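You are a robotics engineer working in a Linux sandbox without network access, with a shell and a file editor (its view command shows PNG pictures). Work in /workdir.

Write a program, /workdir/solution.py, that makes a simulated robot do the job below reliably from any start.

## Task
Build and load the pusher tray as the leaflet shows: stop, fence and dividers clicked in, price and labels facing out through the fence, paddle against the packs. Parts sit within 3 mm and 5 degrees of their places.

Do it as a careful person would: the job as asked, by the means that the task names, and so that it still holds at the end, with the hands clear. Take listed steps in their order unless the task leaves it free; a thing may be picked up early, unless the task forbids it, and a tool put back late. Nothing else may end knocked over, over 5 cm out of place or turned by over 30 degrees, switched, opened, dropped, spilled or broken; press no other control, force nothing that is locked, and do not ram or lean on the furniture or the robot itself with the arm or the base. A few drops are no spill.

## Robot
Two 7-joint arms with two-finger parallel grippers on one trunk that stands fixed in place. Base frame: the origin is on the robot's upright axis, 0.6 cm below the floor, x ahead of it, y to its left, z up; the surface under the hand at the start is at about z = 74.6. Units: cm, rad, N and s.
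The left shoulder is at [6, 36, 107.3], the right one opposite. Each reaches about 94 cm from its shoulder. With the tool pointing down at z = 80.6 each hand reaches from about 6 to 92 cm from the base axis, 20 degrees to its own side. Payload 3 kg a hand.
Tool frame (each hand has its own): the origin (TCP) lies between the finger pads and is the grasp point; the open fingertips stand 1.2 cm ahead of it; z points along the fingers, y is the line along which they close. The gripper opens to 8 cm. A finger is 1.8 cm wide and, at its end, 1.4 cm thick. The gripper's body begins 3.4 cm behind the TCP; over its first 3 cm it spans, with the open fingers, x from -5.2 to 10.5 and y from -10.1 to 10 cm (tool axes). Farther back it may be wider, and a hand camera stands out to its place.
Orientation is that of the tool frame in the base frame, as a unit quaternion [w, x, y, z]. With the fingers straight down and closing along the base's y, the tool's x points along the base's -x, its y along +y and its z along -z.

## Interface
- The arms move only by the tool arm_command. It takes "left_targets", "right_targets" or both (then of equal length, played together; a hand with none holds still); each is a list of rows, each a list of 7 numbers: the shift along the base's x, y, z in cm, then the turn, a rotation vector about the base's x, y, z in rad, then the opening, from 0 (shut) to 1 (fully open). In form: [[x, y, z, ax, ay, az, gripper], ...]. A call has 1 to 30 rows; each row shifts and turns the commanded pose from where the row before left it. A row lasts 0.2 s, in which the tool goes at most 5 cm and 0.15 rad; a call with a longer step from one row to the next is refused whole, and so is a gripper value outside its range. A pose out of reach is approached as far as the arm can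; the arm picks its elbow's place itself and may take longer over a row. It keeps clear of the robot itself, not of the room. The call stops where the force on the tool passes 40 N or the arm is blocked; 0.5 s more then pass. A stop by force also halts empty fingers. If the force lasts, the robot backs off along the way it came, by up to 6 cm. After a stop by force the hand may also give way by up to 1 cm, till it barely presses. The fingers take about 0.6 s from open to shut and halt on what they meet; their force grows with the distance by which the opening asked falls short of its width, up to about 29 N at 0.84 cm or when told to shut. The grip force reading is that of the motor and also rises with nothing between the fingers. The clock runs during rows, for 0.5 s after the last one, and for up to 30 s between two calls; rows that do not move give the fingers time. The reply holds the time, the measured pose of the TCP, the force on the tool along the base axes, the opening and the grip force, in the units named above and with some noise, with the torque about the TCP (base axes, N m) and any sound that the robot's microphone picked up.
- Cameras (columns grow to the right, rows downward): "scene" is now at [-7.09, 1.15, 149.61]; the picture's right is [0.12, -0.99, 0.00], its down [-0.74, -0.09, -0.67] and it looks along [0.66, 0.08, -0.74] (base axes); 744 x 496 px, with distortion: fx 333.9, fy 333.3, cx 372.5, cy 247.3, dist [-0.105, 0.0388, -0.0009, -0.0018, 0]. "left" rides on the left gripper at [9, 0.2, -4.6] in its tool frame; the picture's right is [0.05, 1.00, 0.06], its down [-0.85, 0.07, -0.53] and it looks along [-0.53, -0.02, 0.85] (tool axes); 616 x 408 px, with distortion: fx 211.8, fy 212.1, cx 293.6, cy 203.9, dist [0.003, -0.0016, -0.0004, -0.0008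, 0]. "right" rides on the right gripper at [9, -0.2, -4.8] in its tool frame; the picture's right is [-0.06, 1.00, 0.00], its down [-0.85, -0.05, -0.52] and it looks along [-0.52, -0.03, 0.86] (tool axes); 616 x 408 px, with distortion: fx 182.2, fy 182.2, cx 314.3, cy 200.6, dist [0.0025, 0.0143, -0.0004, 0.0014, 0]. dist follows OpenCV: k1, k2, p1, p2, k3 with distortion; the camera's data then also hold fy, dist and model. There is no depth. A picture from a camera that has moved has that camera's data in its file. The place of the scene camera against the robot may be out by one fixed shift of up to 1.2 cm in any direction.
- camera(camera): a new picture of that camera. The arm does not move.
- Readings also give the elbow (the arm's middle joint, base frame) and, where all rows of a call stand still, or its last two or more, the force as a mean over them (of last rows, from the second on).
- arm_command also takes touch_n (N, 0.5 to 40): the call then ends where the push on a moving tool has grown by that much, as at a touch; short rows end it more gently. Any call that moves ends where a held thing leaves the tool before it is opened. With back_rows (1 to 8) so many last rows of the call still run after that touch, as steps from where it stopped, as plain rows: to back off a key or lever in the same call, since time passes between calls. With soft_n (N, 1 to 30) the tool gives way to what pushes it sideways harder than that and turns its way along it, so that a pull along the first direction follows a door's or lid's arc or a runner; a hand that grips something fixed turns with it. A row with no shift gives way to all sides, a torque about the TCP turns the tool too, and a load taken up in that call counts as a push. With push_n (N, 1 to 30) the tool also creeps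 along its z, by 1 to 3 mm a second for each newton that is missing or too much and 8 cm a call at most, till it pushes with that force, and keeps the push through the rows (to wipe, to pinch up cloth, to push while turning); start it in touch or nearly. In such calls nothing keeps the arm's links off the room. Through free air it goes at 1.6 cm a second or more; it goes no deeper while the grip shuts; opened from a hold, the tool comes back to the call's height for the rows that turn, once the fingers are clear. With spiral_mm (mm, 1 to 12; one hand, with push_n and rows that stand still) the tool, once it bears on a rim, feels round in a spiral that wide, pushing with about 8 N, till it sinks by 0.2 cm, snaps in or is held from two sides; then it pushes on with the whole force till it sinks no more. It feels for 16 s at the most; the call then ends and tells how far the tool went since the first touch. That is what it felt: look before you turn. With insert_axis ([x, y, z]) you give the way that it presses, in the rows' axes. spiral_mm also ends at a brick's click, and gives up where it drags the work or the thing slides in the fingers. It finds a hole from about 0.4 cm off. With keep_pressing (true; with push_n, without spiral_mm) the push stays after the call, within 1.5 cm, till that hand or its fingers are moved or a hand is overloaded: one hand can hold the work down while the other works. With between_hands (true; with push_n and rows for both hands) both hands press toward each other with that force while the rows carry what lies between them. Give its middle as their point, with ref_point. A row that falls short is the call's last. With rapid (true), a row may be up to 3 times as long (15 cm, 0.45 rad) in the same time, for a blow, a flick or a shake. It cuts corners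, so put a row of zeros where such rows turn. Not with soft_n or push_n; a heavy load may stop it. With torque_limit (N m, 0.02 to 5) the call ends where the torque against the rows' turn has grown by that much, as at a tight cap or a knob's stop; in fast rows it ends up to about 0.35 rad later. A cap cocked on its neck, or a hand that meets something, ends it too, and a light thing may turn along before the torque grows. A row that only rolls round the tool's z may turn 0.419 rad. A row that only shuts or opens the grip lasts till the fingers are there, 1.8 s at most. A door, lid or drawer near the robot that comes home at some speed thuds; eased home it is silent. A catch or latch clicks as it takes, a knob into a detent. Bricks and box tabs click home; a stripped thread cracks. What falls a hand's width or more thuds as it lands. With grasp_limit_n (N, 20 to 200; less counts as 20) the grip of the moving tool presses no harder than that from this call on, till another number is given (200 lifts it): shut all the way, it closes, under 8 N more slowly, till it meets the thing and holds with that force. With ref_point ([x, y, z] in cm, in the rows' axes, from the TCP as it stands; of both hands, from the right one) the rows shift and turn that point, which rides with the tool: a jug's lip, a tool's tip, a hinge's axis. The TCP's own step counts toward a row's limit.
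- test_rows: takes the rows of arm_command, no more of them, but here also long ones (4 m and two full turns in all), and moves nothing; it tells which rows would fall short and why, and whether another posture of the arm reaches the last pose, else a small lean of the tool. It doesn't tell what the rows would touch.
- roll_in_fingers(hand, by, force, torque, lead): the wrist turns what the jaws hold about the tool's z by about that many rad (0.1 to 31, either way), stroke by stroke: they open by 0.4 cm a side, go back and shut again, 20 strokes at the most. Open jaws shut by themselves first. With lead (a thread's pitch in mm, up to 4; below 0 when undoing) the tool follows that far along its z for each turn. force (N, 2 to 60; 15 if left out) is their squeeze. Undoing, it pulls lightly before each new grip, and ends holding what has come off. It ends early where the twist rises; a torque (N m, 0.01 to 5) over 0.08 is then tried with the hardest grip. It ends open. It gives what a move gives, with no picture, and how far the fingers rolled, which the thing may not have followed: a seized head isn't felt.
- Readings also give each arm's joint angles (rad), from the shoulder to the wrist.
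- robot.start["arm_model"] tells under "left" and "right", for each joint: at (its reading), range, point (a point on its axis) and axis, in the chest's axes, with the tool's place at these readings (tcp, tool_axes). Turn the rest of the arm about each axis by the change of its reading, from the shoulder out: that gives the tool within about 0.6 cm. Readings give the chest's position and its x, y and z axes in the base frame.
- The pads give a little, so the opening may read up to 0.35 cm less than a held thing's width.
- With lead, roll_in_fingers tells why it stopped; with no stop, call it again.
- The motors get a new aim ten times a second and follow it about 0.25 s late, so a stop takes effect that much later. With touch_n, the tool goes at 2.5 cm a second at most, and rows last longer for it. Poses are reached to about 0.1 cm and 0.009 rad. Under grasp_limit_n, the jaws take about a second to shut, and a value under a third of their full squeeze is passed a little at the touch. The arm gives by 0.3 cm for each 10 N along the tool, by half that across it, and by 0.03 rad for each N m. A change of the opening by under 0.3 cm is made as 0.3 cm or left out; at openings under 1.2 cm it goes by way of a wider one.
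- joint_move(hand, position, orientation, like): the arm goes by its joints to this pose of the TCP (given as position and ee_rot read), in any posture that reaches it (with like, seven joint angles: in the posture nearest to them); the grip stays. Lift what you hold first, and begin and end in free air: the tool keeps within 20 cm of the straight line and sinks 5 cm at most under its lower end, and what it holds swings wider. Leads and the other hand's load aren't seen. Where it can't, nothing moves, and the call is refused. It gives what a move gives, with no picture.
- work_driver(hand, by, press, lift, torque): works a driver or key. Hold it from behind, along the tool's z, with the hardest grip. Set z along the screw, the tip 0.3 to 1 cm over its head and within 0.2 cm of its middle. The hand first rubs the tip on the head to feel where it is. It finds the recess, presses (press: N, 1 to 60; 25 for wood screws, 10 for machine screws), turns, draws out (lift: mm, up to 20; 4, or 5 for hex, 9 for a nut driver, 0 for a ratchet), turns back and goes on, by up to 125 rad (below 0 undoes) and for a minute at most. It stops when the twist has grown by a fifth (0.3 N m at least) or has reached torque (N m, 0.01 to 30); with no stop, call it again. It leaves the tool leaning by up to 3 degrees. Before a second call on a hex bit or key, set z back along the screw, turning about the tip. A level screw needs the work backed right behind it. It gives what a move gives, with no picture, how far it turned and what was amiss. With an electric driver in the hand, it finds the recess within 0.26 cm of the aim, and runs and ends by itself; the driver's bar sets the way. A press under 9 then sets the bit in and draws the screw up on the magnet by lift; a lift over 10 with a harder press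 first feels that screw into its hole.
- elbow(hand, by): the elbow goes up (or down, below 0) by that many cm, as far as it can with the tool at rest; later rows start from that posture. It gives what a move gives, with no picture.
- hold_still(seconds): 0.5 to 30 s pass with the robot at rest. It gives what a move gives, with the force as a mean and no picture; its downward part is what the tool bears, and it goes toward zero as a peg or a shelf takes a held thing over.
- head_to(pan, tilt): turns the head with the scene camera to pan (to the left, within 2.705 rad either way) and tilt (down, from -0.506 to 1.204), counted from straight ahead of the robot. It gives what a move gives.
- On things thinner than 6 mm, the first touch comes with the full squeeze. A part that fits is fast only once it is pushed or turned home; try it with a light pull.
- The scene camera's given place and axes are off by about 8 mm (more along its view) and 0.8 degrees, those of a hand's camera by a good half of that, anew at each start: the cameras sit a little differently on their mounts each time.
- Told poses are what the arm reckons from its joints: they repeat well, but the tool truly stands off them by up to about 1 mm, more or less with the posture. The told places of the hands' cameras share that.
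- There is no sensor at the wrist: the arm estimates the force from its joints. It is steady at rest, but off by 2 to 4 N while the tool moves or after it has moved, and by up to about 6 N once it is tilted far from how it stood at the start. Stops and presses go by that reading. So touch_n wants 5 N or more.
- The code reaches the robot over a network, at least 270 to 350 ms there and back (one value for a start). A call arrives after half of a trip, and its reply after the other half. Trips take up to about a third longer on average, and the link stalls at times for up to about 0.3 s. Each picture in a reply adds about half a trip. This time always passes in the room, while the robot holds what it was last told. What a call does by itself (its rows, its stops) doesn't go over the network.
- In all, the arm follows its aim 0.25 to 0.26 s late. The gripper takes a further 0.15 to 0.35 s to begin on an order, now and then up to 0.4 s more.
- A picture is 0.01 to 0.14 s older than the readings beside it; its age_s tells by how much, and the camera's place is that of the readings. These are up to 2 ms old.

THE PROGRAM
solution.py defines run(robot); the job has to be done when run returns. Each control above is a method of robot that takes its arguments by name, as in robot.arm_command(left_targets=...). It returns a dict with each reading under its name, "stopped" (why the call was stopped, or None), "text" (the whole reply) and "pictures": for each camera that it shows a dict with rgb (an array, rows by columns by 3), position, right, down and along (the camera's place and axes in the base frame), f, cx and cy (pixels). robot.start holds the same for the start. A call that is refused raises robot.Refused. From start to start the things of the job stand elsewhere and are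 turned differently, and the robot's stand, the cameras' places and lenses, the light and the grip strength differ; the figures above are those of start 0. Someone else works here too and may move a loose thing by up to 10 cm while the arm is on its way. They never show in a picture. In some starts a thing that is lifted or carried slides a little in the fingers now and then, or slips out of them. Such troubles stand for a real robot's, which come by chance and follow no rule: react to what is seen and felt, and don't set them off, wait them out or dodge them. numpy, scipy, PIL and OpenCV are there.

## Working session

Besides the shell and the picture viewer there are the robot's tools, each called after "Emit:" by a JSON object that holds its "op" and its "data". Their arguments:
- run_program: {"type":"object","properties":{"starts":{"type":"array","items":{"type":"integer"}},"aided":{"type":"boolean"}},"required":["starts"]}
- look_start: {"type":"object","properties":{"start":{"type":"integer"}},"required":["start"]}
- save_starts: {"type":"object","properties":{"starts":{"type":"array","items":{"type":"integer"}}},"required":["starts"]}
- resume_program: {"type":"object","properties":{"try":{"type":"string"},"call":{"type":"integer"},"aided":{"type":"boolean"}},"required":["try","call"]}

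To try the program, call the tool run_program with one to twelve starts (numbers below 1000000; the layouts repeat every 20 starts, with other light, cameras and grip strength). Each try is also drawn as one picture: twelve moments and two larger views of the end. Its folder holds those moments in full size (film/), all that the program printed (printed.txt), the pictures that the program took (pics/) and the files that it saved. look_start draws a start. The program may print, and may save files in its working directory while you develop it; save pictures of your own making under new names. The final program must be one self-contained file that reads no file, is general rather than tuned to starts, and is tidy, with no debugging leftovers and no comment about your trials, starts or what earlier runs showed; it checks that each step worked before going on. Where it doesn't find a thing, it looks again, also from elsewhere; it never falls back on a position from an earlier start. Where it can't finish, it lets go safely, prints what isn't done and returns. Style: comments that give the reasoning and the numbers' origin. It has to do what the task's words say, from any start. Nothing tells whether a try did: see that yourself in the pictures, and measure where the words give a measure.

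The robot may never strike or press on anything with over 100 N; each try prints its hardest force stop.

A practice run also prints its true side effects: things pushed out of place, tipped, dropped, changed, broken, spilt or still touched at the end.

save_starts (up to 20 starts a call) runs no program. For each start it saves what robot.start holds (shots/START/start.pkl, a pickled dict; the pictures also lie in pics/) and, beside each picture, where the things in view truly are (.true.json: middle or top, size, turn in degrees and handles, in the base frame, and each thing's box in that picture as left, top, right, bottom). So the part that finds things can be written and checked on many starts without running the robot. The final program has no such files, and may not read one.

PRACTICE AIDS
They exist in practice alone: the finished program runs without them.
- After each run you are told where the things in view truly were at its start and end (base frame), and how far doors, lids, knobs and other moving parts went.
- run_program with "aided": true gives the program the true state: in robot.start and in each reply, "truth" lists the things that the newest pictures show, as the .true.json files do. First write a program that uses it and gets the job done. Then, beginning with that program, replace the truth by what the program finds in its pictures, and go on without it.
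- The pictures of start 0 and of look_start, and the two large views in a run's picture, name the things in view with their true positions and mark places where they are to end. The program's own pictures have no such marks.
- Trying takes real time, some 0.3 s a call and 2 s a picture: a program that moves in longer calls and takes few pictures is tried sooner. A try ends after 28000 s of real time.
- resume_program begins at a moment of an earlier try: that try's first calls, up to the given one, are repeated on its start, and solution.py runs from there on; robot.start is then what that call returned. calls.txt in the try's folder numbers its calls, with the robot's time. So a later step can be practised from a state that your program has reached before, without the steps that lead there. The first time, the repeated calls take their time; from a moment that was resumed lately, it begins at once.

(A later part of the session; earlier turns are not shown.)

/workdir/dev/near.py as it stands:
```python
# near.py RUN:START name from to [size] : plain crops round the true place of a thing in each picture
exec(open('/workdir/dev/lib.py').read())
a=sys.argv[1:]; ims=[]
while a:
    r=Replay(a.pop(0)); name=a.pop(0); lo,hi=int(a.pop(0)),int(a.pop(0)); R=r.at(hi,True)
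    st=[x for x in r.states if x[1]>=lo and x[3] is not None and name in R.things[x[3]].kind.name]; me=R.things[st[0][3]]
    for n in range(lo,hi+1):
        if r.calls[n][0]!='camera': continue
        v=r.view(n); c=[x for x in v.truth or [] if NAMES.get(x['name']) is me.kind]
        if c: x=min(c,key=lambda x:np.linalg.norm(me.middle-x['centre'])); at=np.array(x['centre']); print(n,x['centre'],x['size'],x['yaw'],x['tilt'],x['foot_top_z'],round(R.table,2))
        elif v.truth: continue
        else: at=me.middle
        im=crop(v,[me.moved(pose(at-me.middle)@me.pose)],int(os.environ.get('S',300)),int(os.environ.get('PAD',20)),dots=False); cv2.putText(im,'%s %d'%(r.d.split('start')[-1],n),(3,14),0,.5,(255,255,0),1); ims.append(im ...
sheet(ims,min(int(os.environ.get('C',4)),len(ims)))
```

```bash
cd /workdir && cat src/h_hands.py
```

```text
# ---------------------------------------------------------------------------------------------
# Handling: taking, carrying, setting down and pressing
# ---------------------------------------------------------------------------------------------

GENTLE, FIRM = 20, 200      # limits of the grip's force: the least there is, and none
OVER = 2.5          # a load is looked at this far above the highest thing that it is to pass
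PROUD = 0.42        # till it is pressed, a part stands up to 0.3 above its socket's floor; on the rim, 0.6


class Hands:
    def __init__(self, room, eyes):
        self.room, self.eyes = room, eyes
        self.misses = collections.Counter()     # how often each part has not gone into its seat
        self.false_alarms = collections.defaultdict(list)   # from where each thing seemed gone, and was not
        self.in_the_way = None      # what is being set aside

    def clear_above(self, tool, least=4):
        """The tool pose raised till the whole hand is above anything that may stand on the table."""
        centres, radii = hand_balls(tool, OPEN)
        return up(max(self.room.table + TALLEST + 0.5 - (centres[..., 2] - radii).min(), least), tool)

    def back_off(self):
        """After a mishap: note what has slipped out, and lift the hands off whatever they are near."""
        room = self.room
        for arm in room.arms:
            if arm.load and not arm.holding():
                room.lost.append(arm.load)
                arm.load = None
            if not arm.load and arm.width < OPEN - 0.5:
                arm.set_opening(min(arm.width + 1.5, OPEN))
            if arm.pose[2, 3] < room.table + 2 * TALLEST and room.passing_gaps(arm, [arm.pose], arm.joints)[0] < 1:
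                arm.feel(up(3.5, arm.aim), step=0.4, force=12)

    def start_over(self):
        """Before a step is tried: find what is lost, and put down what is only held to get it out of the way."""
        self.eyes.find_lost()
        if self.in_the_way and self.room.holder(self.in_the_way):
            self.set_aside(self.in_the_way)
        self.in_the_way = None

    def opening_for(self, tool, thing, width, spare):
        """The widest opening, up to so much more than the thing's width, that its neighbours allow."""
        openings = np.minimum(width + np.linspace(spare, SLACK, 5), OPEN)
        gaps = self.room.gaps_to([t for t in self.room.things if t is not thing], *hand_balls([tool] * 5, openings))
        return openings[np.argmax(gaps >= min(0.4, gaps[-1] - 0.01))]

    def still_there(self, arm, thing):
        """Look whether the thing and its neighbours are as planned; find them again if they are not."""
        view, planned = self.eyes.picture(arm), thing.pose
        lost = [other for other in self.eyes.strayed(view) if other is not thing.carrier]
        # From some sides a thing's edges hardly show; then its colour has to do.
        if not self.eyes.confirm(thing, [view]) and agreement(thing, [view], self.room.besides(thing)) < 0.6:
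            lost.append(thing)
        lost = {other: other.pose for other in lost
                if all(np.linalg.norm(view.eye - eye) > 5 for eye in self.false_alarms[other])}
        distance, angle = thing.off(planned)
        if not lost and distance < 1 and angle < 12 * DEG:
            return True
        self.room.lost += lost
        arm.go(self.clear_above(arm.aim), pace=0.5)
        self.eyes.find_lost()
        for other, before in lost.items():
            if other.off(before)[0] < 1:
                self.false_alarms[other].append(view.eye)
        return False

    def grip(self, thing, move):
        """Shut the fingers on the thing. Tells whether it was still where the move was planned for."""
        room, arm, held = self.room, move.arm, self.room.holder(thing)
        # The hand comes in as steeply as its pads allow, from where the fingertips are 1 cm clear of the thing.
        closing = move.grasp[:3, 1]
        back = unit(thing.pose[2, :3] - closing * (thing.pose[2, :3] @ closing))
        near = pose(back * max(((thing.body.corners - move.grasp[:3, 3]) @ back).max() + FINGERTIP + 1, 2)) @ move.grasp
        if not held:
            room.park(room.other(arm))
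        arm.opening = OPEN
        room.bring(arm, self.clear_above(thing.pose @ near, 1.5), [thing.pose @ move.grasp])
        if not held and not self.still_there(arm, thing):
            return False
        touched = False
        if apart(arm.aim, thing.pose @ near)[0] > 2:
            touched = arm.feel(thing.pose @ near, step=0.5, force=8)
            if not touched and not self.still_there(arm, thing):
                return False
        tool = thing.pose @ move.grasp
        if not touched:
            arm.opening = self.opening_for(tool, thing, move.width, 2.4)
            arm.go(thing.pose @ near, pace=0.3)
            lying = thing.kind is DIVIDER and move.width > 1    # it is so low that the fingers need all the depth there is
            if arm.feel(arm.aim_for(up(-0.5 * lying, tool)), step=0.25):
                touched = arm.pose[2, 3] > tool[2, 3] + 0.35 + 0.3 * lying
                arm.go(up(0.1, arm.aim))
        if not touched:
            if move.width < 0.7:        # a thin thing is met with the full squeeze, so the jaws get no run-up
                arm.set_opening(1.2)
            arm.set_opening(0, grasp_limit_n=GENTLE if thing.kind is PACK else FIRM)
        note("grip", thing, None, touched, arm.width, move.width, *step_between(tool, arm.pose)[:3])  # DEV
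        taper = PACK_TAPER * (thing.kind is PACK)
        if touched or not max(move.width - taper - 0.45, move.width / 3) < arm.width < move.width + 0.2:
            arm.shunned.append(tool)
            room.lost += [] if held else [thing]
            raise Trouble(f"the fingers missed the {thing.kind.name}")
        if taper and (arm.width < move.width - taper / 2) != (move.grasp[2, 3] < thing.body.middle[2]):
            thing.pose = thing.pose @ shift(z=thing.body.high[2]) @ turn(np.pi * Y)     # its ends look much alike
            raise Trouble("by its width, the pack lies the other way up")
        # The jaws have centred and squared the thing between them.
        arm.hold = pose((inverse(arm.pose) @ tool)[:3, 3] * [1, 0, 1]) @ move.hold
        arm.load, arm.gripped, thing.base = thing, arm.width, None
        return True

    def fetch(self, thing, goals, lift=3.5):
        """Get the thing into a hand that can take it to a goal; goals() gives them and their drawbacks."""
        room = self.room
        for _ in range(10):
            held = room.holder(thing)
            move = plan(room, thing, *goals(), room.movable_for(thing))
            if not move:
                if not held and thing.kind is not CARD:
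                    self.nudge(thing)
                raise Trouble(f"there is no way to take the {thing.kind.name} to its place as it lies")
            note("plan", thing, None, plan.cost[0], move.arm.side, move.final, len(move.blockers))  # DEV
            if move.blockers:
                self.set_aside(move.blockers[0])
                continue
            if not held:
                if not self.grip(thing, move):
                    continue
                move.arm.go(up(lift, move.arm.aim), pace=0.2)
                move.arm.check_load()
            if move.final:
                return move
            (self.hand_over if move.taker else self.set_down)(move)
        raise Trouble(f"could not get hold of the {thing.kind.name}")

    def set_aside(self, thing):
        def goals():
            places = self.room.resting_places(thing)
            return places, [self.room.crowding(thing, T) + 2 * DETOUR * (1 - T[2, 2]) for T in places]     # best upright

        self.in_the_way = thing
        self.set_down(self.fetch(thing, goals))
        self.in_the_way = None

    def get_rid_of_load(self, arm):
        """Leave the load on a free spot, or failing that on whatever is under it."""
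        try:
            self.set_aside(arm.load)
        except Trouble:
            if arm.load:
                arm.feel(up(self.room.table - arm.aim[2, 3], arm.aim), step=0.3)
                self.release(arm, arm.load.pose)

    def tool_for(self, arm, place, short=0.2):
        """The tool pose that puts the load at that place, or little short of it, however it now sits in the fingers."""
        tool, grasp = place @ inverse(arm.hold), Grasps([(inverse(arm.hold), arm.width - SLACK / 2, 0)])
        costs = grasp_costs(self.room, arm.load, grasp, [up(short, place)])
        if np.isinf(costs[0, self.room.arms.index(arm), 0]) or apart(arm.pose, tool)[1] > 25 * DEG:
            raise Trouble(f"the {arm.load.kind.name} does not sit in the fingers as planned")
        return tool

    def set_down(self, move):
        room, arm, thing = self.room, move.arm, move.arm.load
        tool = move.place @ inverse(arm.hold)
        room.bring(arm, up(OVER, tool), [tool])
        self.eyes.measure_load(arm, self.eyes.views_at_hand(arm, arm.load), with_track=False)
        tool = self.tool_for(arm, move.place, short=1.5)
        room.make_way(arm, [tool])
        arm.go(up(OVER - 0.5, tool), pace=0.3)
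        if not arm.feel(up(0.5, tool), step=0.3):
            arm.feel(arm.aim_for(up(-1.5, tool)))
        note("down", thing, None, arm.pose[2, 3] - tool[2, 3])  # DEV
        if arm.pose[2, 3] > tool[2, 3] + 1.5:
            arm.shunned.append(tool)
            raise Trouble(f"something lies where the {thing.kind.name} was to be set down")
        self.release(arm, move.place)
        if thing.kind is PADDLE and move.place[2, 2] < -0.5:    # it has toppled
            self.eyes.locate(thing)

    def hand_over(self, move):
        arm, thing = move.arm, move.arm.load
        self.room.bring(arm, move.place @ inverse(arm.hold))
        if not self.eyes.measure_load(arm, self.eyes.views_at_hand(arm, arm.load), with_track=False):
            arm.shunned.append(arm.pose)
            raise Trouble(f"the {thing.kind.name} is not to be made out in the fingers")
        self.grip(thing, move.taker)
        arm.load = None
        arm.set_opening(OPEN)
        arm.go(arm.aim @ shift(z=-7), pace=0.3)

    def release(self, arm, place, base=None):
        """Let go of the load, which then lies at that place, and take the hand up."""
        arm.check_load()
        thing, arm.load = arm.load, None
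        thing.base = base
        self.room.move(thing, place)
        arm.set_opening(self.opening_for(arm.pose, thing, arm.width, 1.6))
        self.lift_off(arm)

    def lift_off(self, arm):
        arm.go(up(2, arm.aim), pace=0.15)
        self.room.make_way(arm, [self.clear_above(arm.aim)])
        arm.go(self.clear_above(arm.aim), pace=0.5)

    def hold_over(self, arm, base, seat, depth):
        """Bring the load above its seat in the base, and measure both with both hands' cameras."""
        room, eyes, watcher = self.room, self.eyes, self.room.other(arm)
        for _ in range(3):
            tool = base.pose @ seat @ inverse(arm.hold)
            room.bring(arm, up(depth + OVER, tool), [up(depth, tool)])
            views = eyes.views_at_hand(arm, arm.load)
            if not eyes.confirm(room.track, views):
                eyes.search(room.track, eyes.area(room.track.middle, 14, 14, 1), views)
            elif not eyes.measure_load(arm, views, with_track=True):
                watcher.shunned.append(watcher.pose)
            elif np.linalg.norm((base.pose @ seat @ inverse(arm.hold) - tool)[:2, 3]) < 3:
                if base is not room.track:
                    eyes.confirm(base, views)
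                return
        raise Trouble(f"the {arm.load.kind.name} is not to be made out in the fingers")

    def lower_into(self, arm, place, depth, across):
        """Lower the load, by feel, that deep between its guides to its place.

        If it has landed on their rim more than once, it is tried a little aside along across, its own axis.
        """
        load = arm.load
        aside = (0, 0, 0.12, -0.12, 0.24, -0.24)[self.misses[load] % 6]
        tool = pose(aside * place[:3, :3] @ across) @ self.tool_for(arm, place)
        self.room.make_way(arm, [up(depth, tool), up(depth / 2, tool), tool])
        arm.go(up(depth + OVER - 0.5, tool), pace=0.3)

        def height():
            arm.check_load()
            return arm.pose[2, 3] - tool[2, 3]

        touched = arm.feel(arm.aim_for(up(depth + 0.5, tool)), step=0.4)
        if not touched:
            arm.settle(up(depth + 0.5, tool))
            touched = depth > 1.5 and (arm.feel(arm.aim_for(up(depth - 0.7, tool)))
                                       or arm.feel(arm.aim_for(up(0.5, tool)), step=0.35))
        touched = touched or arm.feel(arm.aim_for(up(-0.8, tool)))
        note("lower", load, None, aside, *step_between(tool, arm.pose)[:3], touched)  # DEV
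        if PROUD < height() < depth + 0.35:     # any higher, it must have slid down in the fingers
            self.wiggle(arm)
            arm.feel(up(-height() - 0.5, arm.aim))
            note("wiggled", load, None, *step_between(tool, arm.pose)[:3])  # DEV
        if height() > PROUD or height() < -0.35 and self.misses[load] < 2:
            self.misses[load] += 1
            arm.go(up(max(depth + 0.6 - height(), 0.5), arm.aim), pace=0.15)
            raise Trouble(f"the {load.kind.name} does not go into its seat")

    def wiggle(self, arm):
        """Friction can hold a part on the bevel of its seat: circle and twist by a millimetre, under about 3 N."""
        about, twist = pose(arm.load.middle), 0.12 / arm.load.body.radius
        start = up(-0.12, arm.aim)
        arm.go(*[shift(0.12 * np.cos(a), 0.12 * np.sin(a)) @ about @ turn(twist * np.sin(1.5 * a) * Z) @ inverse(about) @ start
                 for a in np.arange(0, 720, 45) * DEG], start)

    def reach(self, thing, options):
        """Choose where the shut fingertips go, from options (their poses in a frame, that frame's path, drawback).

        Gives the arm, and the tool's poses along the path.
        """
        room, choices, loose = self.room, [], self.room.movable_for(thing)
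        moving_too = [t for t in room.things if t.base is thing or thing.kind is PADDLE and t.kind is PACK and t.base]
        for grasps, path, drawback in options:
            costs = drawback + sum(grasp_costs(room, thing, grasps, places, movable, slant=0.7).max(axis=0, initial=0)
                                   for places, movable in ((path[:1], loose), (path[1:], loose + moving_too)))
            costs += [[np.dot(apart(arm.pose, path[0] @ T), (0.002, 0.1)) for T in grasps.tools] for arm in room.arms]
            arm, grasp = np.unravel_index(costs.argmin(), costs.shape)
            choices.append((costs.min(), room.arms[arm], [T @ grasps.tools[grasp] for T in path]))
        cost, arm, tools = min(choices, key=lambda choice: choice[0], default=[np.inf] * 3)
        note("reach", thing, None, cost)  # DEV
        if np.isinf(cost):
            raise Trouble(f"no hand can get at the {thing.kind.name}")
        for pack in loose:
            if room.gaps_to([pack], *hand_balls(tools, SLACK)).min() < BRUSHING:
                self.set_aside(pack)
        return arm, tools

    def touch(self, arm, tools):
        """Set the shut fingertips down at the first of these tool poses. Tells how much too high they met something."""
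        arm.opening = 0
        self.room.bring(arm, up(OVER, tools[0]), tools)
        if not arm.feel(arm.aim_for(up(0.5, tools[0])), step=0.4):
            arm.feel(arm.aim_for(up(-0.8, tools[0])))
        note("touch", None, None, *step_between(tools[0], arm.pose)[:3])  # DEV
        return arm.pose[2, 3] - tools[0][2, 3]

    def push_paddle(self, paddle, to):
        """Push the paddle along the rail to that x. Gives the arm, and the tool's pose when it touches the paddle."""
        room, eyes, track = self.room, self.eyes, self.room.track
        side = np.sign(room.along(paddle) - to)
        point = ON_PLATE if side < 0 else ON_SPRING if any(t.base is paddle for t in room.things) else ON_CUP
        path = [paddle.pose, track.pose @ shift(to, 0, SLAB_TOP * track.scale)]
        arm, tools = self.reach(paddle, [(Grasps(pushes_on(paddle, point)), path, 0)])
        arm.opening = 0
        room.bring(arm, self.clear_above(tools[0]), tools)
        if not eyes.confirm(paddle, eyes.views_at_hand(arm, paddle)):
            room.lost.append(paddle)
        tool = paddle.pose @ inverse(path[0]) @ tools[0]
        room.make_way(arm, [up(5, tool), *tools])
        if room.lost or apart(tool, tools[0])[0] > 1 or arm.feel(arm.aim_for(tool), step=0.4):
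            arm.shunned.append(tool)
            raise Trouble("the paddle is not where it was")
        slack, stood = RUN_UP, track.pose
        # The track is so light that a paddle that sticks would take it along unfelt: each stroke is checked by eye.
        for most in (2.5, 4, 4, 4, 4, 4):
            left = side * (room.along(paddle) - to)
            if left < 0.06:
                break
            stroke, before = min(left - 0.3 * (left > 0.6) - 0.3 * slack, most), arm.pose
            arm.feel(arm.aim_for(pose(-side * (slack + stroke) * track.pose[:3, 0]) @ before), min(stroke / 4, 0.25) + 0.05, 12)
            expected = paddle.moved(pose(step_between(before, arm.pose)[:3] + side * slack * track.pose[:3, 0]) @ paddle.pose)
            views = eyes.views_at_hand(arm, paddle) if room.other(arm).parked() else [eyes.picture(a) for a in room.arms]
            eyes.confirm(track, views)
            room.slide(paddle, room.along(expected))
            seen, slack = eyes.confirm(paddle, views), 0
            note("pushed", paddle, None, stroke, side * (room.along(paddle) - to), *arm.force)  # DEV
            if not seen or side * (room.along(paddle) - to) > left - stroke + 1:
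                room.lost.append(paddle)
                break
            # The hand hides too much of the track's ends for a small shift of theirs to be believed.
            expected.pose = paddle.pose
            room.move(track, stood)
            room.slide(paddle, room.along(expected))
        tool = pose(-side * slack * track.pose[:3, 0]) @ arm.pose
        arm.go(pose(side * (RUN_UP - slack) * track.pose[:3, 0]) @ arm.aim, pace=0.1)
        self.lift_off(arm)
        if room.lost:
            raise Trouble("the paddle does not slide along the rail")
        return arm, tool

    def push_on(self, arm, tool, way, stroke):
        """Go back to the tool pose at which a push ended, and push that way by that stroke. Gives the new such pose."""
        start = pose(-RUN_UP * way) @ tool
        arm.opening = 0
        self.room.bring(arm, self.clear_above(start), [start])
        if arm.feel(arm.aim_for(start), step=0.4):
            raise Trouble("the fingertips do not get behind the paddle")
        arm.settle(start)
        for _ in range(8):      # a move may end a millimetre too far, so each takes only a share of what is left
            left = stroke - step_between(tool, arm.pose)[:3] @ way
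            if left < 0.05 or arm.feel(pose(0.65 * left * way) @ arm.aim, 0.15, 12):
                break
        tool = arm.pose
        arm.go(arm.aim_for(start), pace=0.1)
        self.lift_off(arm)
        return tool

    def nudge(self, thing):
        """Tip up a thing that the fingers can't get round, or drag it into the open."""
        self.room.lost.append(thing)
        self.room.stuck[thing].append(thing.middle)
        arm, tools = self.reach(thing, nudges(self.room, thing))
        self.touch(arm, tools)
        arm.go(*[up(-0.3, stepped(arm.aim, step_between(tools[0], T))) for T in tools], pace=0.15)     # with about 8 N
        note("nudged", thing, None, *apart(tools[0], tools[-1]), *arm.force)  # DEV
        arm.go(arm.aim @ shift(z=-3), pace=0.2)
        arm.go(self.clear_above(arm.aim), pace=0.5)

    def press(self, thing, point, clicked):
        """Press on a point of the thing's top, harder and harder till clicked()."""
        arm, tools = self.reach(thing, [(presses_on(pose(point)), [thing.pose], 0)])
        height, tool = self.touch(arm, tools), arm.aim
        if abs(height) < 0.45:
            # The arm gives about 1 cm for 28 N, so each step adds some 6 N; the robot stops at 40 N.
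            for _ in range(7):
                if clicked() or arm.force[2] > 32 or arm.go(up(-0.22, arm.aim)):
                    break
        note("pressed", thing, None, clicked(), *arm.force, *step_between(tool, arm.pose)[:3])  # DEV
        arm.go(up(1, tool), pace=0.15)
        arm.go(self.clear_above(tool), pace=0.5)
```

```bash
cd /workdir && cat dev/n.sh; grep -n "err(" -B12 -A6 dev/notes.py 2>/dev/null | head -70; ls dev; ls -d runs/*/042* tries/042* 2>/dev/null | head; python dev/near.py 042:241 fence 156 200
```

```text
#!/bin/sh
# n.sh RUN:START from to
awk -v a=$2 -v b=$3 '$1>=a && $1<=b' /workdir/runs/$(echo $1 | sed 's/:/_start/')/notes.txt | grep -v -e strayed | sed 's/  */ /g' | cut -c1-150
base.py
build.sh
c.py
drop.py
e1.py
e2.py
e3.py
e4.py
e5.py
e6.py
ed.py
end.py
exp1.py
final.sh
head.txt
lib.py
m1.py
m2.py
m3.py
m4.py
mkres.py
mont.py
n.sh
near.py
rec.py
show.py
tr.sh
truth.py
vis0.py
wrap.py
161 [32.2, 17.7, 75.3] [1.2, 7.8, 4.3] 0.0 180 [73.1, 77.4] 73.06
163 [32.2, 17.7, 75.3] [1.2, 7.8, 4.3] 0.0 180 [73.1, 77.4] 73.06
165 [32.2, 17.7, 75.3] [1.2, 7.8, 4.3] 0.0 180 [73.1, 77.4] 73.06
167 [32.2, 17.7, 75.3] [1.2, 7.8, 4.3] 0.0 180 [73.1, 77.4] 73.06
172 [32.2, 17.7, 75.3] [1.2, 7.8, 4.3] 0.0 180 [73.1, 77.4] 73.06
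174 [32.2, 17.7, 75.3] [1.2, 7.8, 4.3] 0.0 180 [73.1, 77.4] 73.06
181 [42.2, 7.7, 79.0] [1.2, 7.8, 4.3] 99.0 180 [76.8, 81.1] 73.06
182 [42.2, 7.7, 79.0] [1.2, 7.8, 4.3] 99.0 180 [76.8, 81.1] 73.06
```

View /workdir/tmp/m.png

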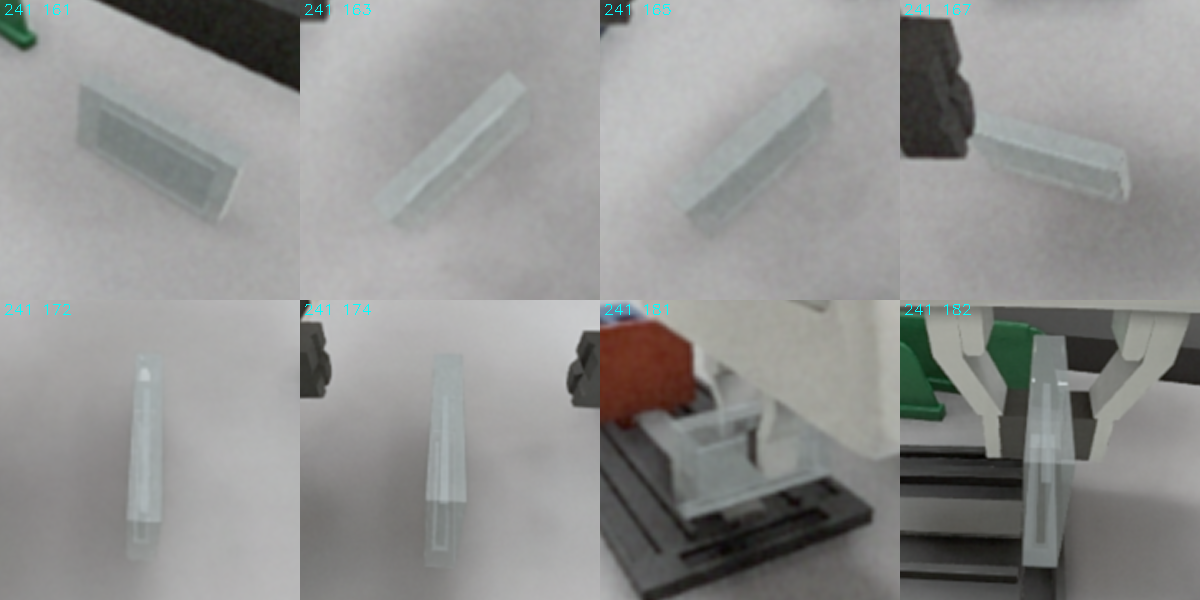

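```bash
cd /workdir && cat src/b_parts.py
```

```text
# ---------------------------------------------------------------------------------------------
# The kit. Sizes are those of a kit whose track is 30 cm long; all of its parts grow and shrink
# together, so one scale, measured on the track, fits them to the kit on the table. Each part's
# frame has z up as in the finished tray.
# ---------------------------------------------------------------------------------------------

ALL_ROUND = np.zeros(3)
ONE_WAY = [np.eye(4)]
TWO_WAYS = [np.eye(4), turn(np.pi * Z)]

# A patch, seen along the normal, has a higher tint (by about the contrast) than it would after the flip.
Mark = collections.namedtuple("Mark", "patch normal weights contrast flip")


class Kind:
    """A sort of thing.

    body: the solids that it fills. look: those whose edges show, if they differ.
    paint: how strongly it shows its colour, as (hull, shade, normal) in the order of drawing; a
    hull with a normal shows from that side only. plain: whether its whole outline is of that colour.
    blot: the radius over which its colour is averaged in a search.
    ways: the turns that leave it as good as before.
    pinches: where the fingers can take it, as (point, closing axis, width, cost).
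    mark: what tells it from itself turned round, where its outline does not.
    """

    def __init__(self, name, colour, body, look=None, paint=None, plain=True, blot=1.3, ways=ONE_WAY,
                 pinches=(), mark=None, spacing=0.3):
        self.name, self.colour, self.plain, self.blot = name, colour, plain, blot
        self.ways, self.pinches, self.mark = ways, pinches, mark
        self.paint = paint or [(np.array(hull), 1.0, ALL_ROUND) for hull in look or body]
        self.body = Shape(body, spacing)
        self.look = Shape(look, spacing) if look else self.body
        self.rests = list(self.ways_to_rest())

    def ways_to_rest(self):
        """Poses on a level top at z = 0: one for each face of the hull under the centre of mass."""
        solids = self.body.solids
        centre = np.average([s.corners.mean(axis=0) for s in solids], 0, [s.volume for s in solids])
        hull, found = Solid(self.body.corners), []
        for i in np.argsort(hull.normals[:, 2]):
            down, offset = hull.normals[i], hull.offsets[i]
            foot = centre - down * (down @ centre + offset)
            slope = np.linalg.norm(np.cross(hull.normals, down), axis=1)
            steady = (hull.normals @ foot + hull.offsets < 1e-4 - 0.15 * slope).all()
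            if steady and not any(carry(way, down) @ old > 0.99 for way in self.ways for old in found):
                found.append(down)
                along = unit(np.cross(Y if abs(down[1]) < 0.7 else Z, -down))
                yield shift(z=-offset) @ pose(axes=[along, np.cross(-down, along), -down])


def rail(z):
    """The rail's head, tapered at its rear end."""
    outline = [(-12.9, 1.1), (7.5, 1.1), (8.5, 0.7)]
    return np.array([(x, side * y, height) for x, y in outline for side in (-1, 1) for height in z])


def rounded(x, y, cut, z):
    """A box with its upright edges cut off."""
    return np.vstack([box(x, y - cut, z), box(x - cut, y, z)])


SLAB = box(14.98, 6.58, (0.2, 1.2))
TRACK = Kind("track", "dark",
             [box(15, 6.6, (0, 1.2)), box((-12.9, 6), 3.2, (1.2, 1.95)), rail((1.2, 1.95))],
             [SLAB, rail((1.65, 1.95))], [(SLAB, 1.0, ALL_ROUND), (rail((1.95,)), 0.1, Z)], blot=4.0)
PADDLE = Kind("paddle", "red",
              [box((-2.5, -2.1), 3.6, (1.0, 7.2)), box(2.5, 2, (0, 1.2)), box((-0.9, 2.5), 1.5, (1.2, 2.4))],
              pinches=[((-2.3, 0, 6.7), X, 0.4, 0), ((-2.3, 2.6, 5.5), X, 0.4, 1), ((-2.3, -2.6, 5.5), X, 0.4, 1),
                       ((1.5, 0, 2.75), Y, 3.0, 0.5), ((1.5, 0, 1.6), Y, 4.0, 1),
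                       ((-1.6, 0, -0.2), Y, 4.0, 1), ((0.3, 0, -0.1), Y, 4.0, 1)])
# Let go on its plate's top edge, some 20 degrees past the balance, the paddle topples onto the plate.
PADDLE_TOPPLING = shift(z=7.12) @ turn(-140 * DEG * Y)
SPRING = Kind("spring", "red", [box(1.3, 1, 1.3)],
              [[(1.3 * np.cos(a), y, 1.3 * np.sin(a)) for a in np.arange(20) * 18 * DEG for y in (-1, 1)]],
              paint=[(box(0.6, (y, y), 0.6), 0.6, y * Y) for y in (-1, 1)], plain=False,
              ways=[way @ turn(k * 90 * DEG * Y) for way in TWO_WAYS for k in range(4)],
              pinches=[((0, 0, 1.35), Y, 2.0, 0)] + [((0, y, z), X, 2.6, 1) for y in (-0.8, 0.8) for z in (-0.7, 0, 0.7)],
              spacing=0.2)
# Round the card's slot the fence has two walls, and looks twice as blue.
FENCE = Kind("fence", "clear", [box(0.6, 4, (0, 4.4))], ways=TWO_WAYS,
             paint=[(box(0.6, 4, (0, 4.4)), 0.4, ALL_ROUND), (box(0.15, 3.1, (1.4, 4.4)), 0.8, ALL_ROUND)],
             pinches=[((0, y, z), X, 1.2, 0.1 * abs(y)) for y in (-1.5, 0, 1.5) for z in (1.2, 3.2)]
             + [((x, y, 2.2), Z, 4.4, 0.02 * abs(y)) for x in (-1.1, 1.1) for y in (-3, -1.5, 0, 1.5, 3)],
             mark=Mark(lattice(0, 2.6, (3.35, 4.05)), X, (-1, 0, 1), 0.04, shift(z=4.4) @ turn(np.pi * Y)))
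STOP = Kind("stop", "yellow", [box(0.8, 4, (0, 1.4)), box(0.8, 1.6, (1.4, 3.4))],
            [box(0.76, 3.96, (0.04, 1.36)), box(0.76, 1.56, (1.36, 3.36))], ways=TWO_WAYS,
            pinches=[((x, 0, 3.1), Y, 3.2, 0) for x in (-0.9, 0, 0.9)] + [((0, 0, 2.8), X, 1.6, 0)])
# The side with the price has a green band along its top; the back is blank.
CARD = Kind("price card", "green", [box(3, 0.1, (0, 5.4))], plain=False,
            paint=[(box(2.9, (-0.1, -0.1), (3.9, 5.3)), 0.6, -Y)], pinches=[((0, 0, 4.7), Y, 0.2, 0)],
            mark=Mark(lattice(2.6, 0, (4.15, 5.15)), -Y, (-1, 1, 0), 0.12, turn(np.pi * Z)))
DIVIDER = Kind("divider", "green",
               [box(11.5, 0.6, (0, 0.8)), box(8.6, 0.3, (4.5, 5.4)),
                np.vstack([box(11, 0.2, (0.8, 1)), box(10, 0.2, (1, 4.6)), box(9.2, 0.2, (1, 5.3))])],
               ways=TWO_WAYS, spacing=0.4, pinches=[((x, 0, 5.1), Y, 0.6, 0.2 * abs(x)) for x in (-6, -3, 0, 3, 6)]
               + [((x, y, 2.7), Z, 5.4, 0.1 * abs(x)) for x in (-7.5, -5, 5, 7.5) for y in (-1.1, 1.1)])
# A pack is a tub of leaves with a flange. Its label hangs from a white flap on the lid.
PACK_TAPER = 0.5    # it is so much thinner at its foot than at its top
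TUB = rounded(3.5, 1.65, 0.5, (0, 9.4))
FLAP, LABEL = box((-3.65, 2.9), (-2.4, 0.15), (9.45, 9.5)), box((-3.65, 2.9), (-2.35, -2.3), (1.4, 9.45))
PACK = Kind("pack", "leaves", [box(4.25, 2.3, (0, 9.5))], [TUB, FLAP, LABEL], plain=False,
            paint=[(TUB, 0.7, ALL_ROUND), (TUB[TUB[:, 2] > 0], 0.6, Z), (LABEL, 0.15, -Y),
                   (box((-2.8, 2.1), (-2.35, -2.35), (5.6, 7.7)), 0.8, -Y), (FLAP, 0.0, Z)],
            pinches=[((0, 0, 9.2), Y, 4.6, 0)] + [((x, 0, z), Y, 4.6, 3) for x in (-3.1, 3.1) for z in (0.9, 8.6)],
            mark=Mark(lattice(2.4, (-1.6, -0.6), (9.5, 9.5)), Z, (0, 0, 1), 0.45, turn(np.pi * Z)))
SPRING_HOLDER = Kind("spring holder", "blue", [box(6, 2.2, (0, 1.6))], ways=TWO_WAYS)
CARD_HOLDER = Kind("card holder", "blue", [box(4.5, 2, (0, 1.6))],
                   pinches=[((x, 0, 1.7), Y, 4.0, 0) for x in (-4, -3, 3, 4)])
# The leaflet leans back by 30 degrees from the middle of its lower edge. Its nine drawings are
# given as (y, z, half width, half height, darkness).
LEANING = turn(30 * DEG * Y)
PAGE = carry(LEANING, box((0, 0.2), 20.6, (0.1, 31.2)))
DRAWINGS = [(12.7, 22.7, 4.5, 1.7, 1.0), (0.5, 22.7, 3.9, 1.6, 0.5), (-13.5, 21, 4.9, 1.6, 0.45),
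            (13, 13, 3.9, 1.6, 0.45), (-1.9, 12.7, 3.5, 1.6, 0.45), (-12.7, 13.8, 3.2, 2.4, 0.7),
            (13.8, 4.8, 2.5, 1.9, 0.8), (-0.3, 5.1, 4.9, 2.5, 1.0), (-14, 4.9, 6.1, 2.5, 0.9)]
LEAFLET = Kind("leaflet", "print", [np.vstack([PAGE * 1.03 - 0.5 * X, box((0, 19.5), 21.4, (0, 0.3))])], [PAGE],
               [(PAGE, 0.0, -X)] + [(carry(LEANING, box(0, width, height) + (0, y, z)), shade, -X)
                                    for y, z, width, height, shade in DRAWINGS],
               plain=False, blot=7.0, spacing=1.0)


SPRING_IN_HOLDER, CARD_IN_HOLDER = shift(z=2.0), shift(z=0.4)

# Where the leaflet puts each part, in the track's frame: x runs from the fence to the rear.
FACING_OUT = turn(-90 * DEG * Z)
SLAB_TOP, SOCKET_FLOOR, LANE_FLOOR = 1.2, 0.6, 1.95
PADDLE_ENTRY = shift(11.7, 0, SLAB_TOP)     # 0.7 behind the rail's end
PADDLE_BACK = shift(8.3, 0, SLAB_TOP)       # 0.2 before the stop, which leaves room for fingers between the packs
PADDLE_SEAT = shift(3.35, 0, SLAB_TOP)      # 0.2 ahead of the drawing, which leaves air between it and the packs
SPRING_IN_PADDLE = shift(0.85, 0, 2.5)
FENCE_SEAT, STOP_SEAT = shift(-13.8, 0, SOCKET_FLOOR), shift(11.8, 0, SOCKET_FLOOR)
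CARD_SEAT = FENCE_SEAT @ shift(z=1.4) @ FACING_OUT
DIVIDER_SEATS = [shift(-1.2, y, SOCKET_FLOOR) for y in (5.4, -5.4)]
PACK_SEATS = [shift(x, 0, LANE_FLOOR) @ FACING_OUT for x in (-10.85, -6.05, -1.35)]
PACK_PITCH, PACK_TO_PADDLE = 4.6, 4.8       # between their middles when they touch
# Where fingertips push the paddle. They push low down, or it would tilt and jam: on its cup; on its plate,
# just so high that the hand passes over the dividers; and on its spring, just above the stop.
ON_CUP, ON_PLATE, ON_SPRING = (2.5, 0, 1.4), (-2.5, 0, 2.2), (2.0, 0, 3.1)
# How far the spring goes into the paddle, the card into the fence, and a pack past the paddle's top.
CUP_DEPTH, SLOT_DEPTH, LANE_DEPTH = 1.2, 3.0, 6.5


class Thing:
    """One thing on the table, in a hand or in the tray."""

    def __init__(self, kind, scale, at):
        self.kind, self.pose = kind, at
        self.base = None        # the thing that it sits in, if it is not on the bare table
        self.resize(scale)

    def resize(self, scale):
        self.scale = scale
        self.body, self.look = self.kind.body.scaled(scale), self.kind.look.scaled(scale)

    def moved(self, at):
        other = copy.copy(self)
        other.pose = at
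        return other

    def sized(self, T):
        """A pose given for the nominal kit, for this kit."""
        return pose(T[:3, 3] * self.scale, T[:3, :3])

    def resting(self, rest, spot, angle):
        """Its pose in one of its ways to rest, turned by that angle, with its middle over the spot."""
        rest = self.sized(rest)
        return pose(spot) @ turn(angle * Z) @ pose(carry(rest, self.body.middle) * [-1, -1, 0]) @ rest

    @property
    def middle(self):
        return carry(self.pose, self.body.middle)

    @property
    def carrier(self):
        """The thing on the table in which this one sits, or else itself."""
        return self.base.carrier if self.base else self

    def gap(self, points):
        return self.body.gap(carry(inverse(self.pose), points))

    def off(self, place):
        """How far the thing's middle is from where it would be at that place, and by what angle."""
        angle = min(apart(self.pose, place @ way)[1] for way in self.kind.ways)
        return np.linalg.norm(self.middle - carry(place, self.body.middle)), angle
```

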